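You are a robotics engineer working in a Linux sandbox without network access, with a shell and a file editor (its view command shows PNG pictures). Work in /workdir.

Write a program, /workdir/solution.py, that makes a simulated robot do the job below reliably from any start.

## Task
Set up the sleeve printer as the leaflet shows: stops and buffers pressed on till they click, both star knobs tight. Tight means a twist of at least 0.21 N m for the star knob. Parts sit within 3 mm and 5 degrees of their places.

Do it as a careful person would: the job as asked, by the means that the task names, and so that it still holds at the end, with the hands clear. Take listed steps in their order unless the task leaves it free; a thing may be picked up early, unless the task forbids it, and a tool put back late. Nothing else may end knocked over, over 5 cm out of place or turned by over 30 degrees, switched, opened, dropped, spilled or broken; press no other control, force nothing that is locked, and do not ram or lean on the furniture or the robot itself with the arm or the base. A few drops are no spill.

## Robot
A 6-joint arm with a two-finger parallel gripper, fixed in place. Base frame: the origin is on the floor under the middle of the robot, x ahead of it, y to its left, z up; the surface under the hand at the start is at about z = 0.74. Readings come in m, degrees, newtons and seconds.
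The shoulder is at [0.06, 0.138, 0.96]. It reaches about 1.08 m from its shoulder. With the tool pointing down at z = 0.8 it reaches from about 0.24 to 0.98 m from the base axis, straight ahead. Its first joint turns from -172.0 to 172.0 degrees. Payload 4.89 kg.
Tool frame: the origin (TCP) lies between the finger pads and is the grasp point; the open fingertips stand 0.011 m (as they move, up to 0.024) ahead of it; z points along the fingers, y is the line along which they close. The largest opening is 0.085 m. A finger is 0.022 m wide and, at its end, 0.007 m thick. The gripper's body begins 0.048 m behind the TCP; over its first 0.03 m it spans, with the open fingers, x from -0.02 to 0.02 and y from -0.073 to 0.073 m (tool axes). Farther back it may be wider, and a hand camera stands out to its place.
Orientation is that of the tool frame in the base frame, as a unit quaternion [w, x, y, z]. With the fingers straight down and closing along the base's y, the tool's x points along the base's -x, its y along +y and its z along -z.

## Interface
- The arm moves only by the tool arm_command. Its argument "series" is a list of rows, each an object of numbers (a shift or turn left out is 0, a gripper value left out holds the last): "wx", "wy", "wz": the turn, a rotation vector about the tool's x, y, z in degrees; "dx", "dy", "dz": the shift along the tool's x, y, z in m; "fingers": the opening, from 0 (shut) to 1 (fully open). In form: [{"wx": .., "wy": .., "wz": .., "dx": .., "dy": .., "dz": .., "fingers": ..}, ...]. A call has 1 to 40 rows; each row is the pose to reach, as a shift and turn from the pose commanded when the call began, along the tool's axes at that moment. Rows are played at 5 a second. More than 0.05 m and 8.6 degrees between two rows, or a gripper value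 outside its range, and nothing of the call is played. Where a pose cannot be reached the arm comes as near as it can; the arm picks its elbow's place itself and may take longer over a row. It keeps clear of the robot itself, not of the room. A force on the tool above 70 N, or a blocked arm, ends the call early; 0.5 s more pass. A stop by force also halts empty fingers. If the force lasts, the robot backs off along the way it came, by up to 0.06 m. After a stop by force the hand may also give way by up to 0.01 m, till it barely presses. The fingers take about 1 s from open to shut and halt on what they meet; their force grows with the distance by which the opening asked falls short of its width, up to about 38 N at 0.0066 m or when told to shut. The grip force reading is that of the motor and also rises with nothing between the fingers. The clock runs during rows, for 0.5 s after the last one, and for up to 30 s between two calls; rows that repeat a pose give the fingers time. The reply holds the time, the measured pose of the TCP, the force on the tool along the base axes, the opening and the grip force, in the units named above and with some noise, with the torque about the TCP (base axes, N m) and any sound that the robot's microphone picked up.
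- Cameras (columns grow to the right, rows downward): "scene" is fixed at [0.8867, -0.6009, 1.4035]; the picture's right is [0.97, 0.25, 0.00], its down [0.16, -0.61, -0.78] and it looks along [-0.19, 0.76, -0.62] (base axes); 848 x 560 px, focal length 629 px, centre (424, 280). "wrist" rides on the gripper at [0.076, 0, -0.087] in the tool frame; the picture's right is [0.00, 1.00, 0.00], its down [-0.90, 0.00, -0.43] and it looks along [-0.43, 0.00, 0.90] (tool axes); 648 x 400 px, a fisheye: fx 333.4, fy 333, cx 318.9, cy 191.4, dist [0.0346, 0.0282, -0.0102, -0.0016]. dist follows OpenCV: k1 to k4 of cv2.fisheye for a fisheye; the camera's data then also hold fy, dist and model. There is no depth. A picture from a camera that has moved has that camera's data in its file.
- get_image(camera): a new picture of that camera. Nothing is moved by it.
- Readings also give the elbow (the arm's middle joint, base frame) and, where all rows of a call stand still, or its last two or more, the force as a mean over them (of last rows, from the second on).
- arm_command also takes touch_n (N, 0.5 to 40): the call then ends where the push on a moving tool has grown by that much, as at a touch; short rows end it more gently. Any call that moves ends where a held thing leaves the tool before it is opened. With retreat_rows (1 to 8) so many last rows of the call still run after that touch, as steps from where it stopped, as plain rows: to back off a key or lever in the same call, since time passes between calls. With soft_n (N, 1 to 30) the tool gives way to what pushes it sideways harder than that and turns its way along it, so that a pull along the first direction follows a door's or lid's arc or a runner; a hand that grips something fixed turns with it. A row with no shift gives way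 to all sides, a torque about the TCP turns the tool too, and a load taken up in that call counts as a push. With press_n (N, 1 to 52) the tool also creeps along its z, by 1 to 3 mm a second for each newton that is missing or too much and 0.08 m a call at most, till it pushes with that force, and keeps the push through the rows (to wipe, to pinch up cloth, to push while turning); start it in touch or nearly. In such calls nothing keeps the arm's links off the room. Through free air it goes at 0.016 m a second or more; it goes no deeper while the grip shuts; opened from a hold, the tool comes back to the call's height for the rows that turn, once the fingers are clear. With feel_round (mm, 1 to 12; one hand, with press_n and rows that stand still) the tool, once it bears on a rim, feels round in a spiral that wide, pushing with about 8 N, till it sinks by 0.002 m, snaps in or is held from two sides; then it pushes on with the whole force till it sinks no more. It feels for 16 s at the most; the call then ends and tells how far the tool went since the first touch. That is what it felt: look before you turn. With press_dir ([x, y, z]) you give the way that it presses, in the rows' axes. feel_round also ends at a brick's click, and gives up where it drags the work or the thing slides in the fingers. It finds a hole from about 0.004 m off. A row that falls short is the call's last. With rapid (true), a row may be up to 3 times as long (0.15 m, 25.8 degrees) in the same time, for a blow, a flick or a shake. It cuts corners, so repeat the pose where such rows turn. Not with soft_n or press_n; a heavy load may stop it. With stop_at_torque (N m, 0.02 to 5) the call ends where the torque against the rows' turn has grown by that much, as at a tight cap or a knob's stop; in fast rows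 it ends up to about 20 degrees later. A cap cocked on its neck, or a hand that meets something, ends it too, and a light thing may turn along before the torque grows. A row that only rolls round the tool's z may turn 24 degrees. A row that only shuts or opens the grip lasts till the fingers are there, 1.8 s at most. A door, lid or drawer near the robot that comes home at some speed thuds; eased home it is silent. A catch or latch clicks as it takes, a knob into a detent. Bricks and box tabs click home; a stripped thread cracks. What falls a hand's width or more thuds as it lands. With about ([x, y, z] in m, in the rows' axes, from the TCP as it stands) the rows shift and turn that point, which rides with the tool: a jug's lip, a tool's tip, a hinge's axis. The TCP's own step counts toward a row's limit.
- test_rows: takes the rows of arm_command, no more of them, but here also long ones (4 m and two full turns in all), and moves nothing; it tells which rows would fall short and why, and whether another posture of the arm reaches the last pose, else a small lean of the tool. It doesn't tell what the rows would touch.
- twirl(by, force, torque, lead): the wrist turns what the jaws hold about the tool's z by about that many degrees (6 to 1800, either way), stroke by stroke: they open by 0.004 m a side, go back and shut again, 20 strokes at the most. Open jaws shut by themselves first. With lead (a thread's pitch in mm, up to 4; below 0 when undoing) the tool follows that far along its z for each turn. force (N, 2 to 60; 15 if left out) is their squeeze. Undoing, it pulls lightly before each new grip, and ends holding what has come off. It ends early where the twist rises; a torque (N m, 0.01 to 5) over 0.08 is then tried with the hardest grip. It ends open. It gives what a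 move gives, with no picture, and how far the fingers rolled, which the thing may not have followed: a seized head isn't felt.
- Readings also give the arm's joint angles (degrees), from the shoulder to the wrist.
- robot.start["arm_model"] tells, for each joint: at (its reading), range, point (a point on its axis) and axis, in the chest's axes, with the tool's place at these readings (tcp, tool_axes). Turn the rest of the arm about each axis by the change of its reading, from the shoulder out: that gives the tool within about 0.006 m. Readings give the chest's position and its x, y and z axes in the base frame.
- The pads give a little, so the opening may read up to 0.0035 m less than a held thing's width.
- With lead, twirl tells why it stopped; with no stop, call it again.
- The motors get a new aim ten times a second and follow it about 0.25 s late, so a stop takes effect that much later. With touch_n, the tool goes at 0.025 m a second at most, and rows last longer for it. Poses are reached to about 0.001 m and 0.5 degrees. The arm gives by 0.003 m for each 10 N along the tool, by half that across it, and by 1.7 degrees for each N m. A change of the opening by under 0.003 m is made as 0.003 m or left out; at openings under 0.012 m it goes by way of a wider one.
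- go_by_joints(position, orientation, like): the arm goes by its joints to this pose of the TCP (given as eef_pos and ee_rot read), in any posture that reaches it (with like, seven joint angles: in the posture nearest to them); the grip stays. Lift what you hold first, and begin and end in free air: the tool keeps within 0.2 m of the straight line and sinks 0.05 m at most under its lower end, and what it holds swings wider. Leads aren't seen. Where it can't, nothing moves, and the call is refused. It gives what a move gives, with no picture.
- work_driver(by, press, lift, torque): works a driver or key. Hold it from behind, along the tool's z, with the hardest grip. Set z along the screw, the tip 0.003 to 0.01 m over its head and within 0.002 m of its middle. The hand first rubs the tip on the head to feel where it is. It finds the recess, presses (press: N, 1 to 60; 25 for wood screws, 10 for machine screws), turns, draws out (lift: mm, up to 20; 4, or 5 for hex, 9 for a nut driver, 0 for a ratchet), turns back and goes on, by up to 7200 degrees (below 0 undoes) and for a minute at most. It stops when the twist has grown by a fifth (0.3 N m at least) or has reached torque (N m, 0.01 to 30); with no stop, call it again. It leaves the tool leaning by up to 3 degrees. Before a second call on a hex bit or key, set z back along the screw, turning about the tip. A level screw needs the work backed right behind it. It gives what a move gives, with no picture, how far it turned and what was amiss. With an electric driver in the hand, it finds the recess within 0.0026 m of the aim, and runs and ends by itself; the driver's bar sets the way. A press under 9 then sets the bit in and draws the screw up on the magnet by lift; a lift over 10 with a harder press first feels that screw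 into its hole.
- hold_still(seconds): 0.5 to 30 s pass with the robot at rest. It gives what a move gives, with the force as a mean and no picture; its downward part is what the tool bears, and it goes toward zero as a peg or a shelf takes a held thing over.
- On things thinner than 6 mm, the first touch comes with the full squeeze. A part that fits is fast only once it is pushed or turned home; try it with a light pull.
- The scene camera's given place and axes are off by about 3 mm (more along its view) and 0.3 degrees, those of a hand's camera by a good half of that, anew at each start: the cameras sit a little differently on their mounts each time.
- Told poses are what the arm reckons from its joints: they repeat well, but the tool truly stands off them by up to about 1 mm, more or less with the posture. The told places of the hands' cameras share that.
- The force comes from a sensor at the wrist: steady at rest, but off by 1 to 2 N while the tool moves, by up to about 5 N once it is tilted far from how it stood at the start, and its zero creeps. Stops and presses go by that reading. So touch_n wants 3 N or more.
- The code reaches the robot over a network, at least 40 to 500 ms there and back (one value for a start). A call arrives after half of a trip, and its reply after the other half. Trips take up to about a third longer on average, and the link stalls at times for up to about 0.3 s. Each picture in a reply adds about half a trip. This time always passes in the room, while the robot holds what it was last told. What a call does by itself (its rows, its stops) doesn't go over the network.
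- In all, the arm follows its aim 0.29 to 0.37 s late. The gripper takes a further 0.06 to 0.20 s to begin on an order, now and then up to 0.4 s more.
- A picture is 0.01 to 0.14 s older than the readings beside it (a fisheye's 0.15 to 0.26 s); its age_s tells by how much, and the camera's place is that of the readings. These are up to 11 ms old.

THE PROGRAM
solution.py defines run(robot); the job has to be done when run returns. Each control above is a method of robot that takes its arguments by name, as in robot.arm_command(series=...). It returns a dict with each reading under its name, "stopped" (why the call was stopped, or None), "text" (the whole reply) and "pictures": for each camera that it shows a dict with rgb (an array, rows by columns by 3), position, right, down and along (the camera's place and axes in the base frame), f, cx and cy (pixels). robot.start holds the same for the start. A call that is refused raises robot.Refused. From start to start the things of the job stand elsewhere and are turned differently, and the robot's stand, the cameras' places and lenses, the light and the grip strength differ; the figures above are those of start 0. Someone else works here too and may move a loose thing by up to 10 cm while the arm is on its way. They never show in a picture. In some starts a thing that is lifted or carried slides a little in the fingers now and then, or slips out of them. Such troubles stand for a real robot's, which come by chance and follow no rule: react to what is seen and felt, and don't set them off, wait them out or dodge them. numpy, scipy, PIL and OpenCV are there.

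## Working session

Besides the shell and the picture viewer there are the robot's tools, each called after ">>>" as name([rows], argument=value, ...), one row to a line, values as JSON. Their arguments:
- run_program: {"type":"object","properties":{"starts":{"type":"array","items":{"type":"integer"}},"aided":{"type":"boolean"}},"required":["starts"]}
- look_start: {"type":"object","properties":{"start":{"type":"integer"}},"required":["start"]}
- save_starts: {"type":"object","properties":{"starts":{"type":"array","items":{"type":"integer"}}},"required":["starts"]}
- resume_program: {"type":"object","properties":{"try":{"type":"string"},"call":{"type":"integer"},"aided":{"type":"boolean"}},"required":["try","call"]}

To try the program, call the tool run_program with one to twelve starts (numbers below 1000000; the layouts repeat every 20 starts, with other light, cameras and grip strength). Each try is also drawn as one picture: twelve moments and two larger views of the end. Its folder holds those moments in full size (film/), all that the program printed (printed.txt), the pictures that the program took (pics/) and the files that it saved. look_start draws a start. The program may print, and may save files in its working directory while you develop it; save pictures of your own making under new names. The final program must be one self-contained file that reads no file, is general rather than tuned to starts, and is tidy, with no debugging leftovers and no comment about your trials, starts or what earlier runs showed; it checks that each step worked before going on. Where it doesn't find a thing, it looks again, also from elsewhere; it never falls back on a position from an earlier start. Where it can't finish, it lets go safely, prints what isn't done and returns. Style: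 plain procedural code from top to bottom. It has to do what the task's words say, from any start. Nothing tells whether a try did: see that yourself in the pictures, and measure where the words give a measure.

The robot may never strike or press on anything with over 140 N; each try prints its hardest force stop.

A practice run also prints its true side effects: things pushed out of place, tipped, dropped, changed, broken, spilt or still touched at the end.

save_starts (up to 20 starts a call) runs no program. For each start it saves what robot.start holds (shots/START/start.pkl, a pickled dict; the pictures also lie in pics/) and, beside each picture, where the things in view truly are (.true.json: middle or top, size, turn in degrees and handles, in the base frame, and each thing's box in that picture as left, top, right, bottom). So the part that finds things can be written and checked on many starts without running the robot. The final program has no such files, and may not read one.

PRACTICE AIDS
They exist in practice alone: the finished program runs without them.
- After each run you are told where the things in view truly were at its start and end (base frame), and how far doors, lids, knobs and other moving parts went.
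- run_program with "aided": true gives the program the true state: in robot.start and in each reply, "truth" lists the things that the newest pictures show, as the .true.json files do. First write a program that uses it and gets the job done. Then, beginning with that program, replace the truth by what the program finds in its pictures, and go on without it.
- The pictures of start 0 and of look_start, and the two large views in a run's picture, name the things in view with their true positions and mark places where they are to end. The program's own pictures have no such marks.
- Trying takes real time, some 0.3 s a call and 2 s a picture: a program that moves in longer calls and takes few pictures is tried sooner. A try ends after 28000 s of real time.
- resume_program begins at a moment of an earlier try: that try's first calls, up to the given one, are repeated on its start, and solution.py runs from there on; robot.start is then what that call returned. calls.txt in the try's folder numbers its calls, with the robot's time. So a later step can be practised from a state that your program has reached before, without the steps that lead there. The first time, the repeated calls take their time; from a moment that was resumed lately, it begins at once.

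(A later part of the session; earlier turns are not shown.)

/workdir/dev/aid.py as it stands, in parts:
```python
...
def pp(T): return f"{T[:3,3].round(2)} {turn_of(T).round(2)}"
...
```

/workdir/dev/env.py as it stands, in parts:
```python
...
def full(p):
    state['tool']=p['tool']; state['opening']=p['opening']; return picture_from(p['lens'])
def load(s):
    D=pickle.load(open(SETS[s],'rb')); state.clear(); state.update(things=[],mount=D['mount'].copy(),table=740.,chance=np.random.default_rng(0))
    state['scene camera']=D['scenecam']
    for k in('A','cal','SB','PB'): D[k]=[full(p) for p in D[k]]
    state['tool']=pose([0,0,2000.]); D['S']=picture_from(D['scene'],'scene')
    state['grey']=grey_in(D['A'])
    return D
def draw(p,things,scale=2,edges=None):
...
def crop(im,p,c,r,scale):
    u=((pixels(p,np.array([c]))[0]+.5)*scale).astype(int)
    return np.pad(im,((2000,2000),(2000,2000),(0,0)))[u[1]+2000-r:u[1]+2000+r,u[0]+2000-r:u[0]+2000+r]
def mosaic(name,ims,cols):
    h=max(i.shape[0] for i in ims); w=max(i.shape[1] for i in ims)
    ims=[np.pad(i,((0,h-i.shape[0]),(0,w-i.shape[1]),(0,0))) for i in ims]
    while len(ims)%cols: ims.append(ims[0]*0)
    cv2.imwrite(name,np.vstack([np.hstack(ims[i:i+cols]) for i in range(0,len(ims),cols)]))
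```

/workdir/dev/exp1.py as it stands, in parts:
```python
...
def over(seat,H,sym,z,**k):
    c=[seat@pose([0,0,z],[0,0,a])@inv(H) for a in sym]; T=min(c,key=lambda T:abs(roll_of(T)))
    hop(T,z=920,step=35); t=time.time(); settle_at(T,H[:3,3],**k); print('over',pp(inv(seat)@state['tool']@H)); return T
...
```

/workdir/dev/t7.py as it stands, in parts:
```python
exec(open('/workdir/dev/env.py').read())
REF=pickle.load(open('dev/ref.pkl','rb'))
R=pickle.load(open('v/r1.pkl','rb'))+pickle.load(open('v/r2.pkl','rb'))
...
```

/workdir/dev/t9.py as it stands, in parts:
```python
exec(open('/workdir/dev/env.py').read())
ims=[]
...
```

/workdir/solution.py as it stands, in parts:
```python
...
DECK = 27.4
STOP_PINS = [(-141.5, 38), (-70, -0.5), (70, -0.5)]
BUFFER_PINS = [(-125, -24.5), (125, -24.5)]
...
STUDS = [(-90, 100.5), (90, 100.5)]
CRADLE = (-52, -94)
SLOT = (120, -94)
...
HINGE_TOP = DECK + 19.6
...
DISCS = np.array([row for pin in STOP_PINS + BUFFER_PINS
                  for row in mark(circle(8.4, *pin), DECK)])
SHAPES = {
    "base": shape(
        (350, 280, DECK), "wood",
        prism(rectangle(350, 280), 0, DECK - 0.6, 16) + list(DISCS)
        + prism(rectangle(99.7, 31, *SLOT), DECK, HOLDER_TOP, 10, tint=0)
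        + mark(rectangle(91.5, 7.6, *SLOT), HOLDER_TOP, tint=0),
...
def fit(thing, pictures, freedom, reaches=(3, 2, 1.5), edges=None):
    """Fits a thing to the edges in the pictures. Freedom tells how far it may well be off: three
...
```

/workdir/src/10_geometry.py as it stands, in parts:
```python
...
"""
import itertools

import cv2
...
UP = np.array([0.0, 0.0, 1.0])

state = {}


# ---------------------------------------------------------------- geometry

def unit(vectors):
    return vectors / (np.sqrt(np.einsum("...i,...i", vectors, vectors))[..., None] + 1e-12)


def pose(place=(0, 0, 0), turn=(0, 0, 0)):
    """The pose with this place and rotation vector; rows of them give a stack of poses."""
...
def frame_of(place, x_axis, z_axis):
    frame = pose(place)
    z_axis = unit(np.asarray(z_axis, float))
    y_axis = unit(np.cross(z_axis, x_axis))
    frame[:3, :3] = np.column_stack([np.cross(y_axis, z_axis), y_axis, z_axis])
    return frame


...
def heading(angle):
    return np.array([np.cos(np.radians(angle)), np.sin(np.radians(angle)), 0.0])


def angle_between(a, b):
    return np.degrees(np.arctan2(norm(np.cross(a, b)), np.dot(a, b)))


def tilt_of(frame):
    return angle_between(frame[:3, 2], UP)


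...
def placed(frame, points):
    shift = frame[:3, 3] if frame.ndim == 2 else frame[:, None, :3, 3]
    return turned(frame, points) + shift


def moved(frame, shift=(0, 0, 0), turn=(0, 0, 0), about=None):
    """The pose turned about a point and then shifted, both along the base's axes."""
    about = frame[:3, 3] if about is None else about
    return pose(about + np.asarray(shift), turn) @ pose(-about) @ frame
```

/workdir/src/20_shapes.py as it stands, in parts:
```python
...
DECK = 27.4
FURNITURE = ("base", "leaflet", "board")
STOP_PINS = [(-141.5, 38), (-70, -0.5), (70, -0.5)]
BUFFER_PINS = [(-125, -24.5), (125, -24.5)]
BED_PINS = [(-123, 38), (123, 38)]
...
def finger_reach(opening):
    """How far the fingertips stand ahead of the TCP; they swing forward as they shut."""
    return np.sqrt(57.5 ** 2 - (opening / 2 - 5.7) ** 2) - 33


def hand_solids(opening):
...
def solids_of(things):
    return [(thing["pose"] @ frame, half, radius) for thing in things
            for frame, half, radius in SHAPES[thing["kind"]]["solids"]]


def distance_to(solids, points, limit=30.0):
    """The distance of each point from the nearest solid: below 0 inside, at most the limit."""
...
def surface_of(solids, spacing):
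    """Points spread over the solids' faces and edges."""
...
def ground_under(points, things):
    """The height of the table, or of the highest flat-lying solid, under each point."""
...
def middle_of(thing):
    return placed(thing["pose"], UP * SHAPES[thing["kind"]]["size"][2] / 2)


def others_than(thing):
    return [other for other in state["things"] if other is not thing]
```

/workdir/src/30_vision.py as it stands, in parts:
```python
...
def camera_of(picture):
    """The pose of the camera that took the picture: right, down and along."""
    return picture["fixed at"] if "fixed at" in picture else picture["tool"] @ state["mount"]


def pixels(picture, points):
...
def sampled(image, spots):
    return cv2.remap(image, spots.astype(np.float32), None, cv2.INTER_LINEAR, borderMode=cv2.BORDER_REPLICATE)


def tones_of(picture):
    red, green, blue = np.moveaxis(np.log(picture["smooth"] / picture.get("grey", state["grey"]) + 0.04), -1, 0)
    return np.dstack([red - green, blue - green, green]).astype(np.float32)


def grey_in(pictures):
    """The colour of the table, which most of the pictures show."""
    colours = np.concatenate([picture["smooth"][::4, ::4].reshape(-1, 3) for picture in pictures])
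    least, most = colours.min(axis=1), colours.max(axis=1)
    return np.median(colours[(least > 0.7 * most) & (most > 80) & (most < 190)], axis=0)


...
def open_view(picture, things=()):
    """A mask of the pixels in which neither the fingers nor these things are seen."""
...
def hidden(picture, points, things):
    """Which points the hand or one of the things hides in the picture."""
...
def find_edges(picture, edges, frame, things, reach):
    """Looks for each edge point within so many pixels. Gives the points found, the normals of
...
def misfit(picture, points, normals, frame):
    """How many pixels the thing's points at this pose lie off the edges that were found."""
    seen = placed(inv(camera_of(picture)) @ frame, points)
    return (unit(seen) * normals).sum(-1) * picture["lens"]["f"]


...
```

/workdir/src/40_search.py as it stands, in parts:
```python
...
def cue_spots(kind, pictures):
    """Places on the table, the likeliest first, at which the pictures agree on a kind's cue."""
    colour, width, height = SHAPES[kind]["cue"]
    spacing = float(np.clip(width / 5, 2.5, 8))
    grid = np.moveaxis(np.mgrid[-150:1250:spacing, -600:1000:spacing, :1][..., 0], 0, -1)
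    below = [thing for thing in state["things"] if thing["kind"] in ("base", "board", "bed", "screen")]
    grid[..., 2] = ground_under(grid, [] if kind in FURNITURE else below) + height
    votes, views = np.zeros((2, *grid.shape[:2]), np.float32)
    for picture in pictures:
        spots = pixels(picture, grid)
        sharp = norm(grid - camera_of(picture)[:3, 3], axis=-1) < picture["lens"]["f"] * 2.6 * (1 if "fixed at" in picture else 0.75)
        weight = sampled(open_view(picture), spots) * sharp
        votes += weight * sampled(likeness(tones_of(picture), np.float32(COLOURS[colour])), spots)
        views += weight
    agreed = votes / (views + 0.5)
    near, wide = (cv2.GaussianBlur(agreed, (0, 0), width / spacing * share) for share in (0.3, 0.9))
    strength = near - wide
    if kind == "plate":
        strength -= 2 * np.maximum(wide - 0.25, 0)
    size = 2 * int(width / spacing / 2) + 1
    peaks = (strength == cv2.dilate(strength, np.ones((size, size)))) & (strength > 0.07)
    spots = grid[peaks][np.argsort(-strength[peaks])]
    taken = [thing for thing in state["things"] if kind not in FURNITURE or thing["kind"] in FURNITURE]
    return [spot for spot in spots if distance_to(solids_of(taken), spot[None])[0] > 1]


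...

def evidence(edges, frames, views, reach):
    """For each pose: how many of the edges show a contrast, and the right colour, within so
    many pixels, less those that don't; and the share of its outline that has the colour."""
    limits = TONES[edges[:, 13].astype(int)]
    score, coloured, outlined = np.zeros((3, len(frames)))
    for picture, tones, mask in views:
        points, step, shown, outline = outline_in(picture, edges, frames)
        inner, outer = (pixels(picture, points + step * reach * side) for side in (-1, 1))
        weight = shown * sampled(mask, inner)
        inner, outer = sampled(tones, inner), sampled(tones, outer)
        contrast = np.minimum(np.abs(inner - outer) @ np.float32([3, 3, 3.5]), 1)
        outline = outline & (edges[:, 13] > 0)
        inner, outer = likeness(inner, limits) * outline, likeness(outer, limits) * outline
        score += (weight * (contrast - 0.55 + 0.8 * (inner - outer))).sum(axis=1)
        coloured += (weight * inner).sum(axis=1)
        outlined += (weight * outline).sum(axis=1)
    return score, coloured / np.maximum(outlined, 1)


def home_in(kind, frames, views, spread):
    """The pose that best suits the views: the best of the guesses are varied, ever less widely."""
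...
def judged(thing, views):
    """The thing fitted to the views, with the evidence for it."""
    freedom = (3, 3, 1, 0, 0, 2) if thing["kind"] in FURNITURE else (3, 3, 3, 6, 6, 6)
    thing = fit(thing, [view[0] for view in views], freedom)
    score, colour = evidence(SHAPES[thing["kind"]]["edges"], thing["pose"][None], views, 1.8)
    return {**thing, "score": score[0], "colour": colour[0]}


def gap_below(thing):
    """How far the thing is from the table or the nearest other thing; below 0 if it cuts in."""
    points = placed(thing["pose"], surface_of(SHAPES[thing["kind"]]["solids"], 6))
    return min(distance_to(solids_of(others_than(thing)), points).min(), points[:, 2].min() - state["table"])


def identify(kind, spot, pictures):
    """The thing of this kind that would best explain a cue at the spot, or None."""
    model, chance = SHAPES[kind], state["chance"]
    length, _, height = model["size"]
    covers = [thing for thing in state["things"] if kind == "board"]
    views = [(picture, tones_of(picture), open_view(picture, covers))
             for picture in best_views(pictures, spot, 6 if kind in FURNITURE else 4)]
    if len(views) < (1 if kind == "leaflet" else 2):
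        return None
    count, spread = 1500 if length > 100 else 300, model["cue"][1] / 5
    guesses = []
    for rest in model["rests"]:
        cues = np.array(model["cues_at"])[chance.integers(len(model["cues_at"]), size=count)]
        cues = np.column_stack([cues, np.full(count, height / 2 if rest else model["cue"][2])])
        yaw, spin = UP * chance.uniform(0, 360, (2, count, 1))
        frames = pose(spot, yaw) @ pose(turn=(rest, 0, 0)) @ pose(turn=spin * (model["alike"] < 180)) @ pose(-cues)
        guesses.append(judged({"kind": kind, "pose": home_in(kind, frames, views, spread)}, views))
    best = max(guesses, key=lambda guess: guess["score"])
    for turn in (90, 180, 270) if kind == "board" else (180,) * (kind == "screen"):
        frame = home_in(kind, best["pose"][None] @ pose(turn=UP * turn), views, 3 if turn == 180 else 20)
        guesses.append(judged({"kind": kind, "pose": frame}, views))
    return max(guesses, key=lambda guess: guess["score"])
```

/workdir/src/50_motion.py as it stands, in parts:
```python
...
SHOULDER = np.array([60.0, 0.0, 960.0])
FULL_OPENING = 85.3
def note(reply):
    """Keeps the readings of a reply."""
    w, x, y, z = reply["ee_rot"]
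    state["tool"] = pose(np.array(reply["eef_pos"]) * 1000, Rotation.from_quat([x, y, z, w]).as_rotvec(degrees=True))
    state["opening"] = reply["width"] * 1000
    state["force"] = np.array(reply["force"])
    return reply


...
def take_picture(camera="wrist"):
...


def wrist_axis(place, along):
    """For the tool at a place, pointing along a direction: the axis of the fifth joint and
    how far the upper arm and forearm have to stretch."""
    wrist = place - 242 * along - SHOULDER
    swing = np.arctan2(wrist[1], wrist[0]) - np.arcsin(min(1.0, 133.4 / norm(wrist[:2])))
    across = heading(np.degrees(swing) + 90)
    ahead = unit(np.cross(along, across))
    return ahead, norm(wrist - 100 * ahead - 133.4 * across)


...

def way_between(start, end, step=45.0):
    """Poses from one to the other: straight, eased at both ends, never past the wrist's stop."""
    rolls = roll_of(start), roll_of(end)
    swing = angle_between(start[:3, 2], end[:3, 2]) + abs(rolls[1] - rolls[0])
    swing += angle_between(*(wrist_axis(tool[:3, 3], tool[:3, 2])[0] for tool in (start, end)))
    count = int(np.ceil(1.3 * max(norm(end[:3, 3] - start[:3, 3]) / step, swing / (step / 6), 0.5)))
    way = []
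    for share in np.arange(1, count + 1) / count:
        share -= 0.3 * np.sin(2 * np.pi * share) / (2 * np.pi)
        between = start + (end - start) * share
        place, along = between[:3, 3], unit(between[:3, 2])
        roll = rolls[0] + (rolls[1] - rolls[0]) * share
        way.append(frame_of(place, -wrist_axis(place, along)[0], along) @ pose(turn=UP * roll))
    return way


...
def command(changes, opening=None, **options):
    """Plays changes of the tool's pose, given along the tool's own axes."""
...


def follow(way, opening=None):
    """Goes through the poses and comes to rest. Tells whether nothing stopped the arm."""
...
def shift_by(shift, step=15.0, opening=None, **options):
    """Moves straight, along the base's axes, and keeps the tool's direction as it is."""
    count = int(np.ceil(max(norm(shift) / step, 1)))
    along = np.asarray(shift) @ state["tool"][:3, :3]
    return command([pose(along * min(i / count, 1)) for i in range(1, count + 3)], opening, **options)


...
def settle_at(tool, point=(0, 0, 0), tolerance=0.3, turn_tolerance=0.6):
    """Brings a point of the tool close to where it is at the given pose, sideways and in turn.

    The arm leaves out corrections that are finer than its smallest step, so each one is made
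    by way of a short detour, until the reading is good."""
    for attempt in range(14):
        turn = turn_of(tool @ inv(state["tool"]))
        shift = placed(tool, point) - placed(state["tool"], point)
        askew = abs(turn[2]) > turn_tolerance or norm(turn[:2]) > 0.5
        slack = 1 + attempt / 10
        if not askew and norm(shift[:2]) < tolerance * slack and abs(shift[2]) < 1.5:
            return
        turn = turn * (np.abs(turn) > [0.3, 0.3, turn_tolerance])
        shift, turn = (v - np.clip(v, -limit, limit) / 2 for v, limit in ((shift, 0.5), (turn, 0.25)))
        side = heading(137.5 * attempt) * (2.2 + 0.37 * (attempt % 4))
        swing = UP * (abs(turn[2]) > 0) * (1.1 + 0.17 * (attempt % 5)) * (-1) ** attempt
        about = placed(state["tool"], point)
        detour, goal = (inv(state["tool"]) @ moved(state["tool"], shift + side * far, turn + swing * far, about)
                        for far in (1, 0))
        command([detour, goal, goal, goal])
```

View /workdir/v/a.png

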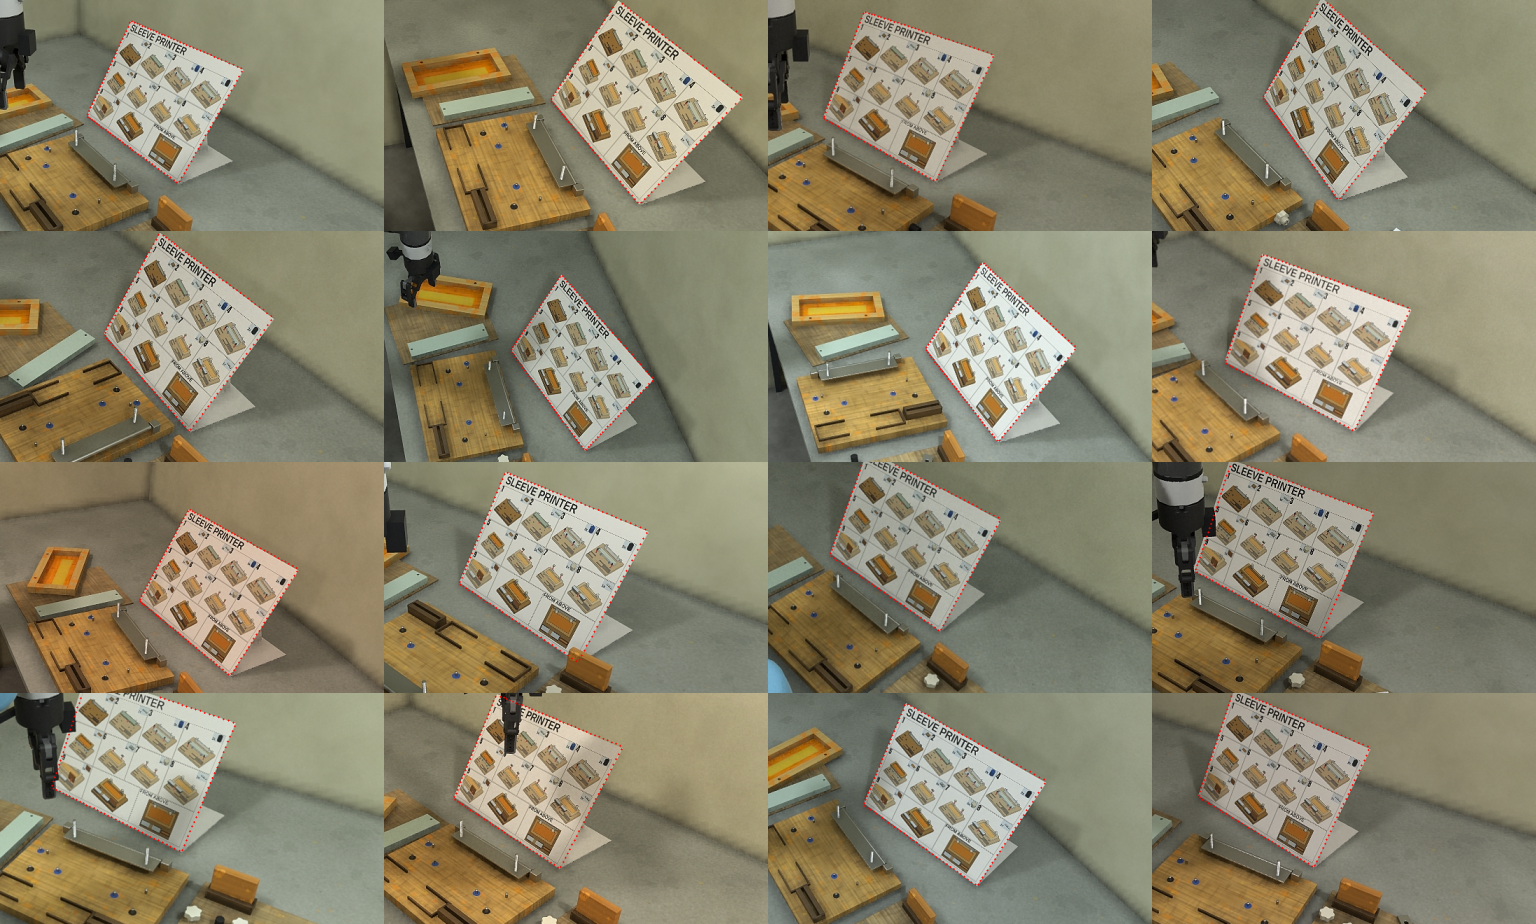

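```bash
cd /workdir
python3 - <<'E'
p='/workdir/src/40_search.py'; s=open(p).read()
s=s.replace('''        sharp = norm(grid - camera_of(picture)[:3, 3], axis=-1) < picture["lens"]["f"] * 2.6 * (1 if "fixed at" in picture else 0.75)
        weight = sampled(open_view(picture), spots) * sharp''','''        sharp = norm(grid - camera_of(picture)[:3, 3], axis=-1) < (650 if kind != "leaflet" else 1800)
        weight = sampled(open_view(picture), spots) * sharp''')
s=s.rstrip('\n')+'''


def credible(thing):
    """Whether the pictures bear a thing out, and it neither floats nor cuts into another."""
    least = {"plate": 1.45, "squeegee": 1.4, "board": 1.03}.get(thing["kind"], 1.25)
    if thing["share"] + thing["score"] / max(thing["count"], 30) < least or thing["colour"] < 0.5:
        return False
    apart = distance_to(solids_of(others_than(thing)), middle_of(thing)[None])[0] > 0
    return thing["kind"] in FURNITURE or (apart and -6 < gap_below(thing) < 10)


def things_of(kind):
    return [thing for thing in state["things"] if thing["kind"] == kind]


def missing(kind):
    return len(things_of(kind)) < NUMBERS[kind]


def find(kind, pictures):
    """Adds things of a kind to the list until it is full. Gives the likeliest ones it passed over."""
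    doubtful = []
    for spot in cue_spots(kind, pictures)[:14] if missing(kind) else []:
        thing = identify(kind, spot, pictures) if missing(kind) else None
        if thing and credible(thing):
            state["things"].append(thing)
        elif thing and distance_to(solids_of(things_of(kind)), middle_of(thing)[None])[0] > 0:
            doubtful.append(thing)
    return sorted(doubtful, key=lambda thing: -thing["share"] - thing["score"] / max(thing["count"], 30))


'''
open(p,'w').write(s)
p='/workdir/src/20_shapes.py'; s=open(p).read()
s=s.replace('''FURNITURE = ("base", "leaflet", "board")''','''FURNITURE = ("base", "leaflet", "board")
NUMBERS = {"leaflet": 1, "base": 1, "screen": 1, "bed": 1, "pack": 1, "squeegee": 1, "board": 1,
           "stop": 3, "buffer": 2, "knob": 2, "plate": 2}''')
open(p,'w').write(s)
E
cat > dev/t10.py <<'E'
exec(open('/workdir/dev/env.py').read())
REF=pickle.load(open('dev/ref.pkl','rb'))
for s in map(int,sys.argv[2:]):
    D=load(s); t0=time.time(); pics=sum((D[k] for k in sys.argv[1].split('+')),[]); out=[]
    for k in NUMBERS:
        d=find(k,[D['S']] if k=='leaflet' else pics)
        R=[dict(r,kind=k) for r in REF[s] if r['kind'].replace('parts ','')==k]
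        err=lambda t:min([norm(middle_of(r)-middle_of(t)) for r in R],default=0)
        for t in things_of(k):
            if err(t)>4: out.append(f"{k} off {err(t):.0f}")
        if missing(k): out.append(f"{k} MISSING "+str([(round(err(t)),round(float(t['share']),2),round(float(t['score']/max(t['count'],30)),2),round(float(t['colour']),2),round(gap_below(t))) for t in d[:2]]))
    print(s,round(time.time()-t0),out)
E
export OMP_NUM_THREADS=1; python3 dev/t10.py A 0 1 2 4 5 8 9 10 > v/o1.txt 2>&1 & OMP_NUM_THREADS=1 python3 dev/t10.py A 11 12 14 15 16 17 18 27 > v/o2.txt 2>&1; wait; cat v/o1.txt v/o2.txt; df -h /workdir | tail -1
```

```text
0 10 ['buffer MISSING [(1, 0.89, 0.67, 0.36, 1), (609, 0.68, 0.27, 0.93, -10)]', 'plate MISSING [(760, 0.52, 0.57, 0.34, -6), (293, 0.48, 0.51, 0.37, -6)]']
1 12 ['squeegee MISSING [(2, 0.94, 0.94, 1.0, 10), (361, 0.64, 0.53, 0.2, -23)]', 'stop MISSING [(392, 1.0, 0.91, 0.28, -14), (261, 0.94, 0.97, 0.35, -13)]', 'buffer MISSING [(1, 0.78, 0.7, 0.4, 1), (759, 0.55, 0.26, 0.78, -9)]']
2 10 ['stop MISSING [(359, 0.93, 0.75, 0.1, -14), (439, 0.9, 0.72, 0.05, -14)]', 'buffer MISSING [(263, 0.63, 0.74, 0.71, -12), (881, 0.7, 0.48, 0.58, -17)]', 'plate MISSING [(377, 0.51, 0.58, 0.38, -12), (387, 0.68, 0.36, 0.21, -14)]']
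4 12 ['squeegee MISSING [(439, 0.63, 0.21, 0.14, 30), (689, 0.37, 0.42, 0.53, -12)]', 'buffer off 198', 'knob MISSING [(521, 0.52, 0.42, 0.74, -12), (96, 0.43, 0.37, 0.6, -3)]']
5 15 ['stop MISSING [(314, 1.0, 0.79, 0.1, -14), (104, 0.66, 0.57, 0.25, -5)]', 'buffer MISSING [(917, 0.67, 0.23, 0.9, -10), (939, 0.58, 0.27, 1.0, -13)]', 'knob MISSING [(418, 0.65, 0.37, 0.44, 8), (489, 0.6, 0.35, 0.49, -10)]', 'plate MISSING [(316, 0.59, 0.46, 0.5, -8), (291, 0.63, 0.37, 0.52, -11)]']
8 14 ['knob MISSING [(7, 0.51, 0.73, 0.86, 5), (477, 0.65, 0.47, 0.31, -15)]', 'plate MISSING [(227, 0.6, 0.58, 0.41, -13), (764, 0.58, 0.39, 0.38, -9)]']
9 13 ['pack MISSING [(1, 0.98, 0.63, 0.42, 4), (1, 0.98, 0.63, 0.42, 4)]', 'buffer MISSING [(1, 0.93, 0.66, 0.34, 2), (6, 0.59, 0.83, 0.9, -6)]', 'plate MISSING [(297, 0.51, 0.43, 0.43, -11), (427, 0.63, 0.29, 0.43, -11)]']
10 11 ['stop MISSING [(172, 0.97, 0.87, 0.24, -14), (378, 0.92, 0.8, 0.27, -14)]', 'buffer MISSING [(1, 0.91, 0.7, 0.41, 1), (510, 0.3, -0.15, 0.72, 5)]']
11 10 ['pack MISSING [(2, 0.92, 0.64, 0.42, 3), (1, 0.9, 0.6, 0.46, 5)]', 'buffer MISSING [(1, 0.88, 0.74, 0.47, 2), (728, 0.53, 0.28, 0.88, 1)]']
12 13 ['pack MISSING [(7, 0.81, 0.85, 0.45, -2), (291, 0.76, 0.81, 0.41, -7)]', 'stop MISSING [(233, 0.98, 0.66, 0.08, -13), (273, 0.66, 0.49, 0.08, -7)]', 'knob MISSING [(613, 0.5, 0.42, 0.89, -15), (58, 0.41, 0.49, 0.63, 0)]', 'plate MISSING [(641, 0.64, 0.46, 0.91, -9), (102, 0.49, 0.18, 0.62, -2)]']
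14 9 ['pack MISSING [(2, 0.87, 0.58, 0.4, 5), (322, 0.29, -0.19, 0.19, -25)]', 'squeegee MISSING [(233, 0.5, 0.42, 0.37, -30), (729, 0.41, 0.49, 0.63, -11)]', 'buffer MISSING [(6, 0.82, 0.82, 0.27, -1), (8, 0.74, 0.89, 0.38, -3)]']
15 11 ['knob MISSING [(91, 0.5, 0.62, 0.49, -11), (445, 0.59, 0.22, 0.83, -6)]', 'plate MISSING [(362, 0.59, 0.54, 0.68, -9), (782, 0.53, 0.4, 0.3, -13)]']
16 10 ['buffer MISSING [(1, 0.94, 0.75, 0.49, 0), (0, 0.88, 0.72, 0.45, 1)]']
17 7 ['screen MISSING [(108, 0.36, 0.08, 0.25, -17)]']
18 11 ['pack MISSING [(1, 0.81, 0.59, 0.43, 1), (459, 0.67, 0.59, 0.14, -10)]', 'buffer MISSING [(1, 0.93, 0.71, 0.43, 1), (739, 0.51, 0.39, 0.45, 30)]']
27 10 ['buffer MISSING [(1, 0.88, 0.7, 0.39, 2), (750, 0.8, 0.51, 0.89, -14)]']
/dev/vda        252G  2.2G   80G   3% /
```

```bash
cd /workdir; python3 - <<'E'
p='/workdir/src/10_geometry.py'; s=open(p).read()
s=s.replace("import itertools\n","import functools\nimport itertools\n")
s=s.replace('''state = {}

''','''state = {}


class Unfinished(Exception):
    """The job cannot be carried on."""

''')
open(p,'w').write(s)
p='/workdir/src/40_search.py'; s=open(p).read()
s=s.replace('thing["colour"] < 0.5','thing["colour"] < 0.25').replace('-6 < gap_below(thing) < 10','-6 < gap_below(thing) < 12')
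s=s.replace('''def evidence(edges''','''def prepared(pictures, covers=()):
    return [(picture, tones_of(picture), open_view(picture, covers)) for picture in pictures]


def evidence(edges''')
s=s.replace('''    views = [(picture, tones_of(picture), open_view(picture, covers))
             for picture in best_views(pictures, spot, 6 if kind in FURNITURE else 4)]
''','''    views = prepared(best_views(pictures, spot, 6 if kind in FURNITURE else 4), covers)
''')
open(p,'w').write(s)

p='/workdir/src/50_motion.py'; s=open(p).read()
a=s.index('def wrist_axis'); b=s.index('def way_between')
s=s[:a]+'''def wrist_joints(place, along):
    """Where the wrist's three joints are when the tool is at a place and points along a direction."""
    last = place - 242 * along
    reach = (last - SHOULDER)[:2]
    across = heading(np.degrees(np.arctan2(reach[1], reach[0]) + np.arccos(min(1.0, 133.4 / norm(reach)))))
    middle = last - 100 * unit(np.cross(along, across))
    return np.array([middle - 133.4 * across, middle, last])


def wrist_axis(place, along):
    _, middle, last = wrist_joints(place, along)
    return unit(last - middle)


def roll_of(tool):
    ahead = wrist_axis(tool[:3, 3], tool[:3, 2])
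    return np.degrees(np.arctan2(ahead @ tool[:3, 1], -ahead @ tool[:3, 0]))


def in_reach(tool):
    stretch = norm(wrist_joints(tool[:3, 3], tool[:3, 2])[0] - SHOULDER)
    return 240 < stretch < 800 and abs(roll_of(tool)) < 165


'''+s[b:]
s=s.replace("wrist_axis(tool[:3, 3], tool[:3, 2])[0] for","wrist_axis(tool[:3, 3], tool[:3, 2]) for").replace("-wrist_axis(place, along)[0]","-wrist_axis(place, along)")
s=s.replace("step=45.0","step=40.0")
s=s.replace('''    state["force"] = np.array(reply["force"])
''','''    state["clicks"] += "snap" in reply["text"]
''')
s=s.replace('''        if not askew and norm(shift[:2]) < tolerance * slack and abs(shift[2]) < 1.5:
            return
''','''        if norm(shift) > 30 or norm(turn) > 6:
            return False
        if not askew and norm(shift[:2]) < tolerance * slack and abs(shift[2]) < 1.5:
            return True
''')
s=s.replace('''        command([detour, goal, goal, goal])
''','''        if command([detour, goal, goal, goal])["stopped"]:
            return False
    return norm(shift) < 2
''')
s=s.replace('''    count = int(np.ceil(max(norm(shift) / step, 1)))
''','''    count = int(np.clip(np.ceil(norm(shift) / step), 1, 38))
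''')
open(p,'w').write(s)
E
cat > src/55_room.py <<'E'
# ---------------------------------------------------------------- keeping clear

@functools.lru_cache
def hand_points(opening):
    """Points on the hand, and the room that each needs: least at the fingertips."""
    solids = hand_solids(opening)
    points = np.concatenate([surface_of([solid], 6 if solid[1].min() < 8 else 15) for solid in solids])
    points = points[distance_to(solids, points) > -1]
    return points, 1 + 0.05 * (finger_reach(opening) - points[:, 2])


def load_points():
    """Points on the part that is held, in the tool's frame."""
    load = state["load"]
    return placed(load["in hand"], surface_of(SHAPES[load["kind"]]["solids"], 25)) if load else np.zeros((0, 3))


def slack_at(tools, opening, solids):
    """For each pose of the tool: how much more room than they need the points of hand and wrist have."""
    points, needs = hand_points(round(opening))
    points = placed(tools, points)
    joints = np.array([wrist_joints(tool[:3, 3], tool[:3, 2]) for tool in tools])
    return np.hstack([np.minimum(distance_to(solids, points), points[..., 2] - state["table"]) - needs,
                      distance_to(solids, joints, 110) - 80])


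def raised(tool, points=None):
    """The pose lifted until the hand and its load pass over everything but the leaflet."""
    points = np.vstack([hand_points(0)[0], load_points()]) if points is None else points
    return moved(tool, UP * max(0, state["table"] + 118 - placed(tool, points)[:, 2].min()))


def way_across(start, end):
    """The way between two raised poses, with a detour if the leaflet stands in it."""
    body = np.vstack([hand_points(0)[0], load_points()])
    leaflets = things_of("leaflet")
    away = sum((unit(leaflet["pose"][:3, 2] * [1, 1, 0]) for leaflet in leaflets), np.zeros(3))
    ways = []
    for pull, rise in ((0, 0), (60, 0), (120, 0), (60, 80), (180, 0), (120, 100), (0, 190)):
        stations = [start, end]
        if pull or rise:
            stations[1:1] = [moved(tool, away * pull + UP * rise) for tool in stations]
        way = np.array([raised(tool, body) for leg in zip(stations, stations[1:]) for tool in way_between(*leg)])
        room = slack_at(way, FULL_OPENING, solids_of(leaflets)).min(axis=1)
        room = np.minimum(room, distance_to(solids_of(leaflets), placed(way, body)).min(axis=1))
        ways.append((room.min() - 100 * (not all(in_reach(tool) for tool in way[:-1])), list(way)))
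        if ways[-1][0] >= min(10, room[-1] - 1):
            return ways[-1][1]
    return max(ways, key=lambda way: way[0])[1]


def rise():
    lift = raised(state["tool"])[:3, 3] - state["tool"][:3, 3]
    return lift[2] < 3 or not shift_by(lift, 20)["stopped"]


def travel(goal, opening=None):
    """Goes up, across and, feeling its way, down to a pose. Tells whether the tool got there."""
    if not (rise() and follow(way_across(state["tool"], raised(goal)), opening)):
        return False
    down = goal[:3, 3] - state["tool"][:3, 3]
    if down[2] < -3 and shift_by(down, 8, touch_n=7)["stopped"]:
        return False
    return norm(goal[:3, 3] - state["tool"][:3, 3]) < 6


E
cat > src/60_looking.py <<'E'
# ---------------------------------------------------------------- looking

def view_of(target, azimuth, distance, lean=0.0):
    """The tool's pose from which the wrist camera sees the target in the middle of its picture.
    The camera stands toward the azimuth from the target; a lean brings it lower."""
    tool = frame_of((0, 0, 0), heading(azimuth), -UP) @ pose(turn=(0, -lean, 0))
    return moved(tool, target - placed(tool @ state["mount"], UP * distance))


def pictures_from(tools):
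    """Takes a picture from each of the poses that the arm can reach with room to spare."""
    solids = solids_of(state["things"])
    return [take_picture() for tool in tools
            if in_reach(tool) and slack_at(tool[None], FULL_OPENING, solids).min() > 5 and travel(tool, FULL_OPENING)]


def look_around(spot, distance, count, things=()):
    """Pictures of a spot from directions well apart, in which these things don't hide it."""
    choices = list(itertools.product(range(0, 360, 20), (0, 15, -15, 30, -35, -55)))
    tools = np.array([view_of(spot, azimuth, distance, lean) for azimuth, lean in choices])
    rolls = np.array([roll_of(tool) for tool in tools])
    costs = np.abs(choices)[:, 1] / 15 + np.abs(rolls) / 150
    costs += 100 * (slack_at(tools, FULL_OPENING, solids_of(state["things"])).min(axis=1) <= 5)
    for i, tool in enumerate(tools):
        costs[i] += 100 * (not in_reach(raised(tool)) or not in_reach(tool))
        costs[i] += 10 * hidden({"tool": tool, "opening": FULL_OPENING}, spot[None], things)[0]
    sights = unit((tools @ state["mount"])[:, :3, 3] - spot)
    chosen = []
    for _ in range(count):
        chosen.append(costs.argmin())
        costs += 10 * np.maximum(0, 1 - norm(sights - sights[chosen[-1]], axis=1) / 0.75)
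    order = np.sign(rolls[chosen].mean() - roll_of(state["tool"])) or 1
    return pictures_from(tools[sorted(set(chosen), key=lambda i: order * rolls[i])])


def calibrate(base, pictures):
    """Fits the wrist camera's mount and the base's pose together to the five coloured discs."""
    found = []
    for picture in pictures:
        alone = fit(base, [picture], (5, 5, 5, 0, 0, 1), (8, 4, 2), DISCS)
        found.append(find_edges(picture, DISCS, alone["pose"], others_than(base) + [alone], 1.5))
    mount = state["mount"]

    def errors(change):
        state["mount"] = mount @ pose(change[:3], change[3:6])
        frame = moved(base["pose"], change[6:9], change[9:])
        return np.concatenate([misfit(picture, points, normals, frame)
                               for picture, (points, normals, _) in zip(pictures, found)] + [change * 0.02])

    change = np.zeros(12)
    for scale in (4, 0.4):
        change = least_squares(errors, change, loss="cauchy", f_scale=scale).x
    base["pose"] = moved(base["pose"], change[6:9], change[9:])
    state["table"] = base["pose"][2, 3]
    return np.median(np.abs(errors(change)[:-12]))


def calibration_pictures(base):
    middle = placed(base["pose"], UP * DECK)
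    inward = np.degrees(np.arctan2(*(SHOULDER - middle)[1::-1]))
    views = [(-135, 0), (-135, -35), (-45, 20), (-45, -30), (45, 20), (45, -30), (135, 0), (135, -35)]
    return pictures_from([view_of(placed(base["pose"], (60 * (-1) ** (i % 3), 0, DECK)), inward + azimuth, 260, lean)
                          for i, (azimuth, lean) in enumerate(views)])


def sweep(variant):
    """Pictures of the whole table from above; each variant takes them from other places."""
    side, out = heading(120 * variant)[:2] * (variant > 0)
    spots = [(azimuth, SHOULDER + heading(azimuth) * (720 - 1.5 * azimuth + 70 * out))
             for azimuth in np.arange(-22, 91, 14) + 5 * side]
    if state["tool"][1, 3] > 300:
        spots.reverse()
    return pictures_from([view_of(np.r_[spot[:2], state["table"]], azimuth - 90, 440, -20) for azimuth, spot in spots])


def find_base():
    """Finds the leaflet and the base, and calibrates the wrist camera. Gives the pictures taken."""
    for variant in range(4):
        find("leaflet", [take_picture("scene")] if missing("leaflet") else [])
        pictures = sweep(variant)
        state["grey"] = grey_in(pictures)
        find("base", pictures)
        for base in things_of("base"):
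            close = calibration_pictures(base)
            calibrate(base, close)
            if calibrate(base, close + pictures) < 0.6:
                state["base"] = base
                return pictures + close
            state["things"] = others_than(base)
    raise Unfinished("the printer's base was not found")


def survey(pictures=None):
    """Lists anew all the parts that lie loose, and looks closer where one is missing."""
    state["surveys"] += 1
    if pictures is None:
        pictures = sweep(state["surveys"]) + look_around(middle_of(state["base"]), 330, 2)
    find("board", pictures)
    for board in things_of("board"):
        pictures += look_around(middle_of(board), 330, 3, things_of("leaflet"))
    state["things"] = [thing for thing in state["things"] if thing["kind"] in FURNITURE or "seat" in thing]
    doubtful = {kind: find(kind, pictures) for kind in NUMBERS if kind != "leaflet"}
    for kind, guesses in doubtful.items():
        for guess in guesses[:3]:
            if missing(kind):
                pictures += look_around(middle_of(guess), 300, 2, state["things"])
                find(kind, pictures)


def levelled(part):
    """A small part set flat on its ground if it is nearly so; a round one is spun so that its y is level."""
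    frame, model = part["pose"], SHAPES[part["kind"]]
    grounds = ground_under(placed(frame, surface_of(model["solids"][:1], 8) * [0.9, 0.9, 0]), others_than(part))
    if model["size"][0] < 50 and tilt_of(frame) < 5 and np.ptp(grounds) < 1 and abs(frame[2, 3] - grounds[0]) < 2:
        return frame_of(middle_of(part) - UP * model["size"][2] / 2, np.cross(frame[:3, 1], UP), UP)
    if model["alike"] < 60 and 1 < tilt_of(frame) < 179:
        return frame_of(frame[:3, 3], UP, frame[:3, 2])
    return frame


def measure(part):
    """Fits a part to new pictures from close by. Tells whether it still is where it was."""
    kind, size = part["kind"], SHAPES[part["kind"]]["size"]
    pictures = look_around(middle_of(part), 220 + size[0] / 4, 3, others_than(part))
    if len(pictures) < 2:
        return False
    views = prepared(pictures)
    state["things"] = others_than(part)
    frames = [part["pose"]]
    if len(SHAPES[kind]["rests"]) > 2:
        frames.append(moved(part["pose"], turn=part["pose"][:3, 1] * 180, about=middle_of(part)))
    guesses = [judged({"kind": kind, "pose": home_in(kind, frame[None], views, 3)}, views) for frame in frames]
    best = max(guesses, key=lambda guess: guess["score"])
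    if not credible(best):
        return False
    part["pose"] = levelled(best)
    state["things"].append(part)
    return all([still_there(other, views) for other in others_than(part)
                if other["kind"] not in FURNITURE and "seat" not in other])


def still_there(part, views):
    """Whether nothing in the views speaks against a part's place; it is refitted if it shows well."""
    views = [view for view in views if norm(camera_of(view[0])[:3, 3] - middle_of(part)) < 330
             and best_views([view[0]], middle_of(part), 1) and sampled(view[2], pixels(view[0], middle_of(part)[None])[None]) > 0.9]
    if len(views) < 2:
        return True
    state["things"] = others_than(part)
    seen = judged({**part, "pose": home_in(part["kind"], part["pose"][None], views, 2)}, views)
    if credible(seen):
        part["pose"] = levelled(seen)
    state["things"].append(part)
    return seen["share"] + seen["score"] / max(seen["count"], 30) > 0.9 or seen["count"] < 30


E
git rm -q --cached src/60_calibrate.py 2>/dev/null; mv src/60_calibrate.py dev/old_calibrate.py
cat > src/70_grips.py <<'E'
# ---------------------------------------------------------------- choosing a grip

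# For each kind, the pairs of faces to grip: the turn of the closing line from the part's y, the
# y of their middle, the width between them, their half length, bottom and top, and a penalty.
FACES = {
    "bed": [(0, 0, 56, 50, 0, 18, 0)],
    "stop": [(0, 0, 18, 0, 0, 19, 0)],
    "buffer": [(0, 0, 18, 0, 0, 20, 0)],
    "screen": [(turn, 62.5, 25, 50, 1, 22, 0) for turn in (0, 180)],
    "plate": [(0, 0, 24, 22, 0, 9, 0), (90, 0, 44, 12, 0, 9, 2)],
    "knob": [(0, 0, 30.6, 8.5, 10, 24, 0), (90, 0, 34, 0, 10, 24, 4)],
    "pack": [(0, 0, 44, 60, 0, 20, 0)],
    "squeegee": [(0, 0, 17, 20, 50, 78, 0)],
}


def grips_on(part):
    """The ways to hold a part, the best first: cost, the tool's pose in the part's frame, width."""
    grips = []
    leans = [lean for lean in sorted({*range(-180, 180, 15), -22, -8, 8, 22}) if abs(abs(lean) - tilt_of(part["pose"])) < 56]
    for turn, y, width, half, bottom, top, penalty in FACES[part["kind"]]:
        face = np.array(list(itertools.product(np.linspace(-half, half, 1 + int(half)), [0], np.arange(bottom + 0.5, top))))
        offsets = (0, 3.5, -3.5, 7, -7) if half < 20 else np.linspace(-0.7, 0.7, 7) * half
        heights = bottom + np.array([h for h in (-1, 1.5, 3, 4.5, 6.5, 8.5, 10.5, 12.5, 15, 18) if h < top - bottom - 2])
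        for lean, offset, height in itertools.product(leans, offsets, heights):
            tips = pose((offset, 0, height), (0, 180 + lean, 0))
            across, _, ahead = placed(inv(tips), face).T
            held = np.sum((np.abs(across) < 10.5) & (ahead < 0) & (ahead > -37)) / np.sum(np.abs(face[:, 0]) < 10.5)
            if held > 0.25:
                tool = pose((0, y, 0), UP * turn) @ tips @ pose(-UP * finger_reach(width))
                grips.append((penalty + 10 * max(0, 1 - held) + 3 * abs(offset) / (half + 10), tool, width))
    return sorted(grips, key=lambda grip: grip[0])


def best_of(frames, grip, part, solids):
    """Of the poses of a part, the one at which a grip suits arm and surroundings best.
    Gives the cost, the pose and how wide the fingers are to open there."""
    _, hold, width = grip
    best = np.inf, None, None
    tools = frames @ hold
    leans = np.degrees(np.arccos(np.clip(-tools[:, 2, 2], -1, 1)))
    usable = [i for i in np.flatnonzero((leans < 53) & (np.abs(tools[:, 2, 1]) < 0.45))
              if in_reach(tools[i]) and in_reach(moved(tools[i], UP * 120))]
    if not usable:
        return best
    shut = slack_at(tools[usable], width, solids)
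    costs = leans[usable] / 8 + 15 * np.abs(tools[usable, 2, 1]) + [abs(roll_of(tools[i])) / 150 for i in usable]
    costs += np.exp(-np.maximum(shut, -3) / 1.5).sum(axis=1) / 20 + 1e3 * (shut.min(axis=1) < -0.5)
    for opening in (width + 12, width + 6) if costs.min() < 1e3 else ():
        points, needs = hand_points(round(opening))
        own = distance_to(SHAPES[part["kind"]]["solids"], placed(hold, points)) - needs
        slack = np.hstack([slack_at(tools[usable], opening, solids), np.tile(own, (len(usable), 1))])
        total = costs + np.exp(-np.maximum(slack, -3) / 1.5).sum(axis=1) / 20 + 1e3 * (slack.min(axis=1) < -0.5)
        if total.min() < min(best[0], 1e3):
            best = total.min(), frames[usable[total.argmin()]], opening
    return best


def alike_poses(frame, kind):
    return frame @ pose(turn=UP * np.arange(0, 360, SHAPES[kind]["alike"])[:, None])


def free_spots(part):
    """The roomiest level places on the base and the board."""
    spots, rooms = [], []
    for ground in things_of("base") + things_of("board"):
        length, width, height = SHAPES[ground["kind"]]["size"]
        grid = np.mgrid[40 - length / 2:length / 2 - 40:10, 40 - width / 2:width / 2 - 40:10, height:height + 1]
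        grid = placed(ground["pose"], grid.reshape(3, -1).T)
        standing = [solid for solid in solids_of(others_than(part))
                    if solid[0][2, 3] + solid[1][2] > grid[:, 2].max() + 2]
        spots += list(grid)
        rooms += list(distance_to(standing, grid + UP * 5, 55) - norm(grid - middle_of(part), axis=1) / 40)
    chosen = []
    for i in np.argsort(rooms)[::-1]:
        if rooms[i] > 22 and len(chosen) < 4 and all(norm(spots[i] - spot) > 50 for spot in chosen):
            chosen.append(spots[i])
    return chosen


def resting_poses(part):
    """Poses at which a part can be put down: a small one upright, or on its side if it is
    upside down, and a large one where it was found."""
    model = SHAPES[part["kind"]]
    if model["size"][0] > 50:
        return alike_poses(part["home"], part["kind"])
    turns = pose(turn=UP * np.arange(0, 360, 30)[:, None])
    if tilt_of(part["pose"]) > 125:
        turns = np.concatenate([turns @ pose(turn=(0, tilt, 0)) for tilt in (-90, 90)])
    lowest = placed(turns[0], surface_of(model["solids"], 6))[:, 2].min()
    return np.concatenate([pose(spot - UP * lowest) @ turns for spot in free_spots(part)] + [np.zeros((0, 4, 4))])


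def plan_move(part, targets, limit):
    """The best grip that takes a part from where it is to one of the target poses, or None."""
    solids = solids_of(others_than(part))
    plan = None
    for grip in grips_on(part) if len(targets) else []:
        if grip[0] > limit:
            break
        cost, source, opening = best_of(alike_poses(part["pose"], part["kind"]), grip, part, solids)
        cost += grip[0]
        if cost < limit:
            more, target, _ = best_of(targets, grip, part, solids)
            if cost + more < limit:
                limit, plan = cost + more, {"source": source, "grip": grip, "opening": opening, "target": target}
    return plan


E
cat > dev/t11.py <<'E'
exec(open('/workdir/dev/env.py').read())
REF=pickle.load(open('dev/ref.pkl','rb'))
SEATS=[("bed",(0,38,DECK))]+[("stop",(*p,DECK)) for p in STOP_PINS]+[("buffer",(*p,DECK)) for p in BUFFER_PINS]+[("screen",(0,38,HINGE_TOP))]+[("plate",(*p,HINGE_TOP+22)) for p in STUDS]+[("knob",(*p,HINGE_TOP+31)) for p in STUDS]+[("pack",(*CRADLE,DECK)),("squeegee",(*SLOT,DECK))]
for s in map(int,sys.argv[1:]):
    D=load(s); state['load']=None; pics=D['A']+D['PB']+D['SB']
    find('leaflet',[D['S']]); state['things'].append(dict(kind='base',pose=D['base'])); state['table']=D['base'][2,3]
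    for k in NUMBERS: find(k,pics)
    for t in state['things']:
        if t['kind'] not in FURNITURE: t['pose']=levelled(t); t['home']=t['pose']
    print('==',s,[k for k in NUMBERS if missing(k)])
    for kind,place in SEATS:
        part=next((t for t in things_of(kind) if 'seat' not in t),None); seat=D['base']@pose(place); t0=time.time()
        if not part: continue
        plan=plan_move(part,alike_poses(seat,kind),40) if tilt_of(part['pose'])<25 else None; how='seat'
        if not plan: plan=plan_move(part,resting_poses(part),60); how='STAGE'
        if plan:
            c,G,w=plan['grip']; tip=placed(G,UP*finger_reach(w)); lean=lambda F:angle_between((F@G)[:3,2],-UP)
            print(f" {kind:8s} tilt {tilt_of(part['pose']):3.0f} {how} c {c:4.1f} tip {tip.round(1)} w {w} open {plan['opening']} lean {lean(plan['source']):.0f}/{lean(plan['target']):.0f} roll {roll_of(plan['source']@G):.0f}/{roll_of(plan['target']@G):.0f} {time.time()-t0:.1f}s")
        else: print(' ',kind,'NO PLAN',pp(part['pose']),time.time()-t0)
        part['pose']=seat; part['seat']=1
E
export OMP_NUM_THREADS=1; python3 dev/t11.py 11 > v/o1.txt 2>&1 & python3 dev/t11.py 14 > v/o2.txt 2>&1; wait; cat v/o1.txt v/o2.txt
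```

```text
== 11 []
 bed      tilt   1 seat c  1.7 tip [0. 0. 3.] w 56 open 68 lean 1/0 roll -7/52 1.1s
 stop     tilt  87 STAGE c  4.2 tip [0.  0.  8.5] w 18 open 30 lean 42/45 roll 109/7 1.7s
 stop     tilt   0 seat c  2.6 tip [-3.5  0.   3. ] w 18 open 30 lean 0/0 roll -5/-35 4.3s
 stop     tilt   0 seat c  2.6 tip [-3.5  0.   3. ] w 18 open 30 lean 0/0 roll 5/-45 3.8s
  buffer NO PLAN [680.55 -61.39 749.29] [-35.93 -80.57 -38.48] 0.9347763061523438
 buffer   tilt   0 seat c  1.5 tip [0. 0. 3.] w 18 open 30 lean 0/0 roll 6/-5 1.6s
 screen   tilt   0 seat c  2.2 tip [ 0.  62.5  5.5] w 25 open 37 lean 0/0 roll 5/-125 0.9s
 plate    tilt   6 seat c  3.3 tip [0. 0. 3.] w 24 open 36 lean 6/0 roll 37/62 1.0s
 plate    tilt   0 seat c  1.7 tip [0.  0.  1.5] w 24 open 36 lean 0/0 roll -42/49 0.5s
 knob     tilt   0 seat c  0.0 tip [0. 0. 9.] w 30.6 open 42.6 lean 0/0 roll -57/2 0.1s
  knob NO PLAN [833.7   92.4  753.87] [-51.96 -69.98  -7.74] 0.3967630863189697
 pack     tilt   2 seat c  4.7 tip [-14.    0.    8.5] w 44 open 50 lean 22/22 roll -67/56 0.8s
 squeegee tilt   0 seat c  0.0 tip [ 0.  0. 49.] w 17 open 29 lean 0/0 roll 41/35 0.4s
== 14 ['buffer']
 bed      tilt   0 seat c  1.7 tip [0. 0. 3.] w 56 open 68 lean 0/0 roll -23/54 1.5s
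 stop     tilt   1 seat c  2.6 tip [-3.5  0.   3. ] w 18 open 30 lean 1/0 roll 2/65 5.3s
 stop     tilt   0 seat c  2.6 tip [-3.5  0.   3. ] w 18 open 30 lean 0/0 roll -2/-33 4.3s
 stop     tilt   0 seat c  2.6 tip [-3.5  0.   3. ] w 18 open 30 lean 8/8 roll -3/-45 3.5s
 buffer   tilt   0 seat c  1.5 tip [0. 0. 3.] w 18 open 30 lean 0/0 roll -6/1 1.6s
 screen   tilt   0 seat c  2.2 tip [ 0.  62.5  5.5] w 25 open 37 lean 0/0 roll 32/57 1.7s
 plate    tilt  11 seat c  5.3 tip [0. 0. 3.] w 44 open 56 lean 11/0 roll -38/-27 1.4s
 plate    tilt  10 seat c  5.5 tip [0. 0. 3.] w 44 open 56 lean 3/8 roll 29/-37 1.1s
 knob     tilt   2 seat c  0.0 tip [0. 0. 9.] w 30.6 open 42.6 lean 2/0 roll -15/3 0.1s
 knob     tilt   0 seat c  0.0 tip [0. 0. 9.] w 30.6 open 42.6 lean 0/0 roll 24/-8 0.1s
 pack     tilt   3 STAGE c  3.1 tip [-42.    0.    6.5] w 44 open 56 lean 43/43 roll -96/-96 0.4s
 squeegee tilt   0 seat c  0.4 tip [ 0.  0. 49.] w 17 open 29 lean 8/8 roll 44/40 0.9s
```

```bash
cd /workdir; cat > dev/t12.py <<'E'
exec(open('/workdir/dev/env.py').read())
REF=pickle.load(open('dev/ref.pkl','rb'))
ims=[]
for s,k,c in [(11,'buffer',(673,-54,749)),(11,'knob',(825,100,754)),(9,'buffer',(677,-48,752)),(15,'buffer',(707,41,753)),(17,'buffer',(556,-57,749)),(8,'stop',(537,-91,749)),(10,'buffer',(782,199,749)),(16,'plate',(703,-100,750))]:
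    D=load(s); c=np.array(c,float); pics=D['A']+D['PB']+D['cal']
    print(s,k,'in base frame',placed(inv(D['base']),c).round(0))
    for p in best_views(pics,c,3): ims.append(crop(draw(p,[],4),p,c,130,4))
mosaic('v/a.png',ims,6)
E
python3 dev/t12.py
```

```text
11 buffer in base frame [ 189. -142.    9.]
11 knob in base frame [188.  74.  14.]
9 buffer in base frame [188. -85.  13.]
15 buffer in base frame [ -94. -187.   12.]
17 buffer in base frame [208. -77.   9.]
8 stop in base frame [ 219. -165.    9.]
10 buffer in base frame [187.  64.   9.]
16 plate in base frame [ 293. -155.   10.]
```

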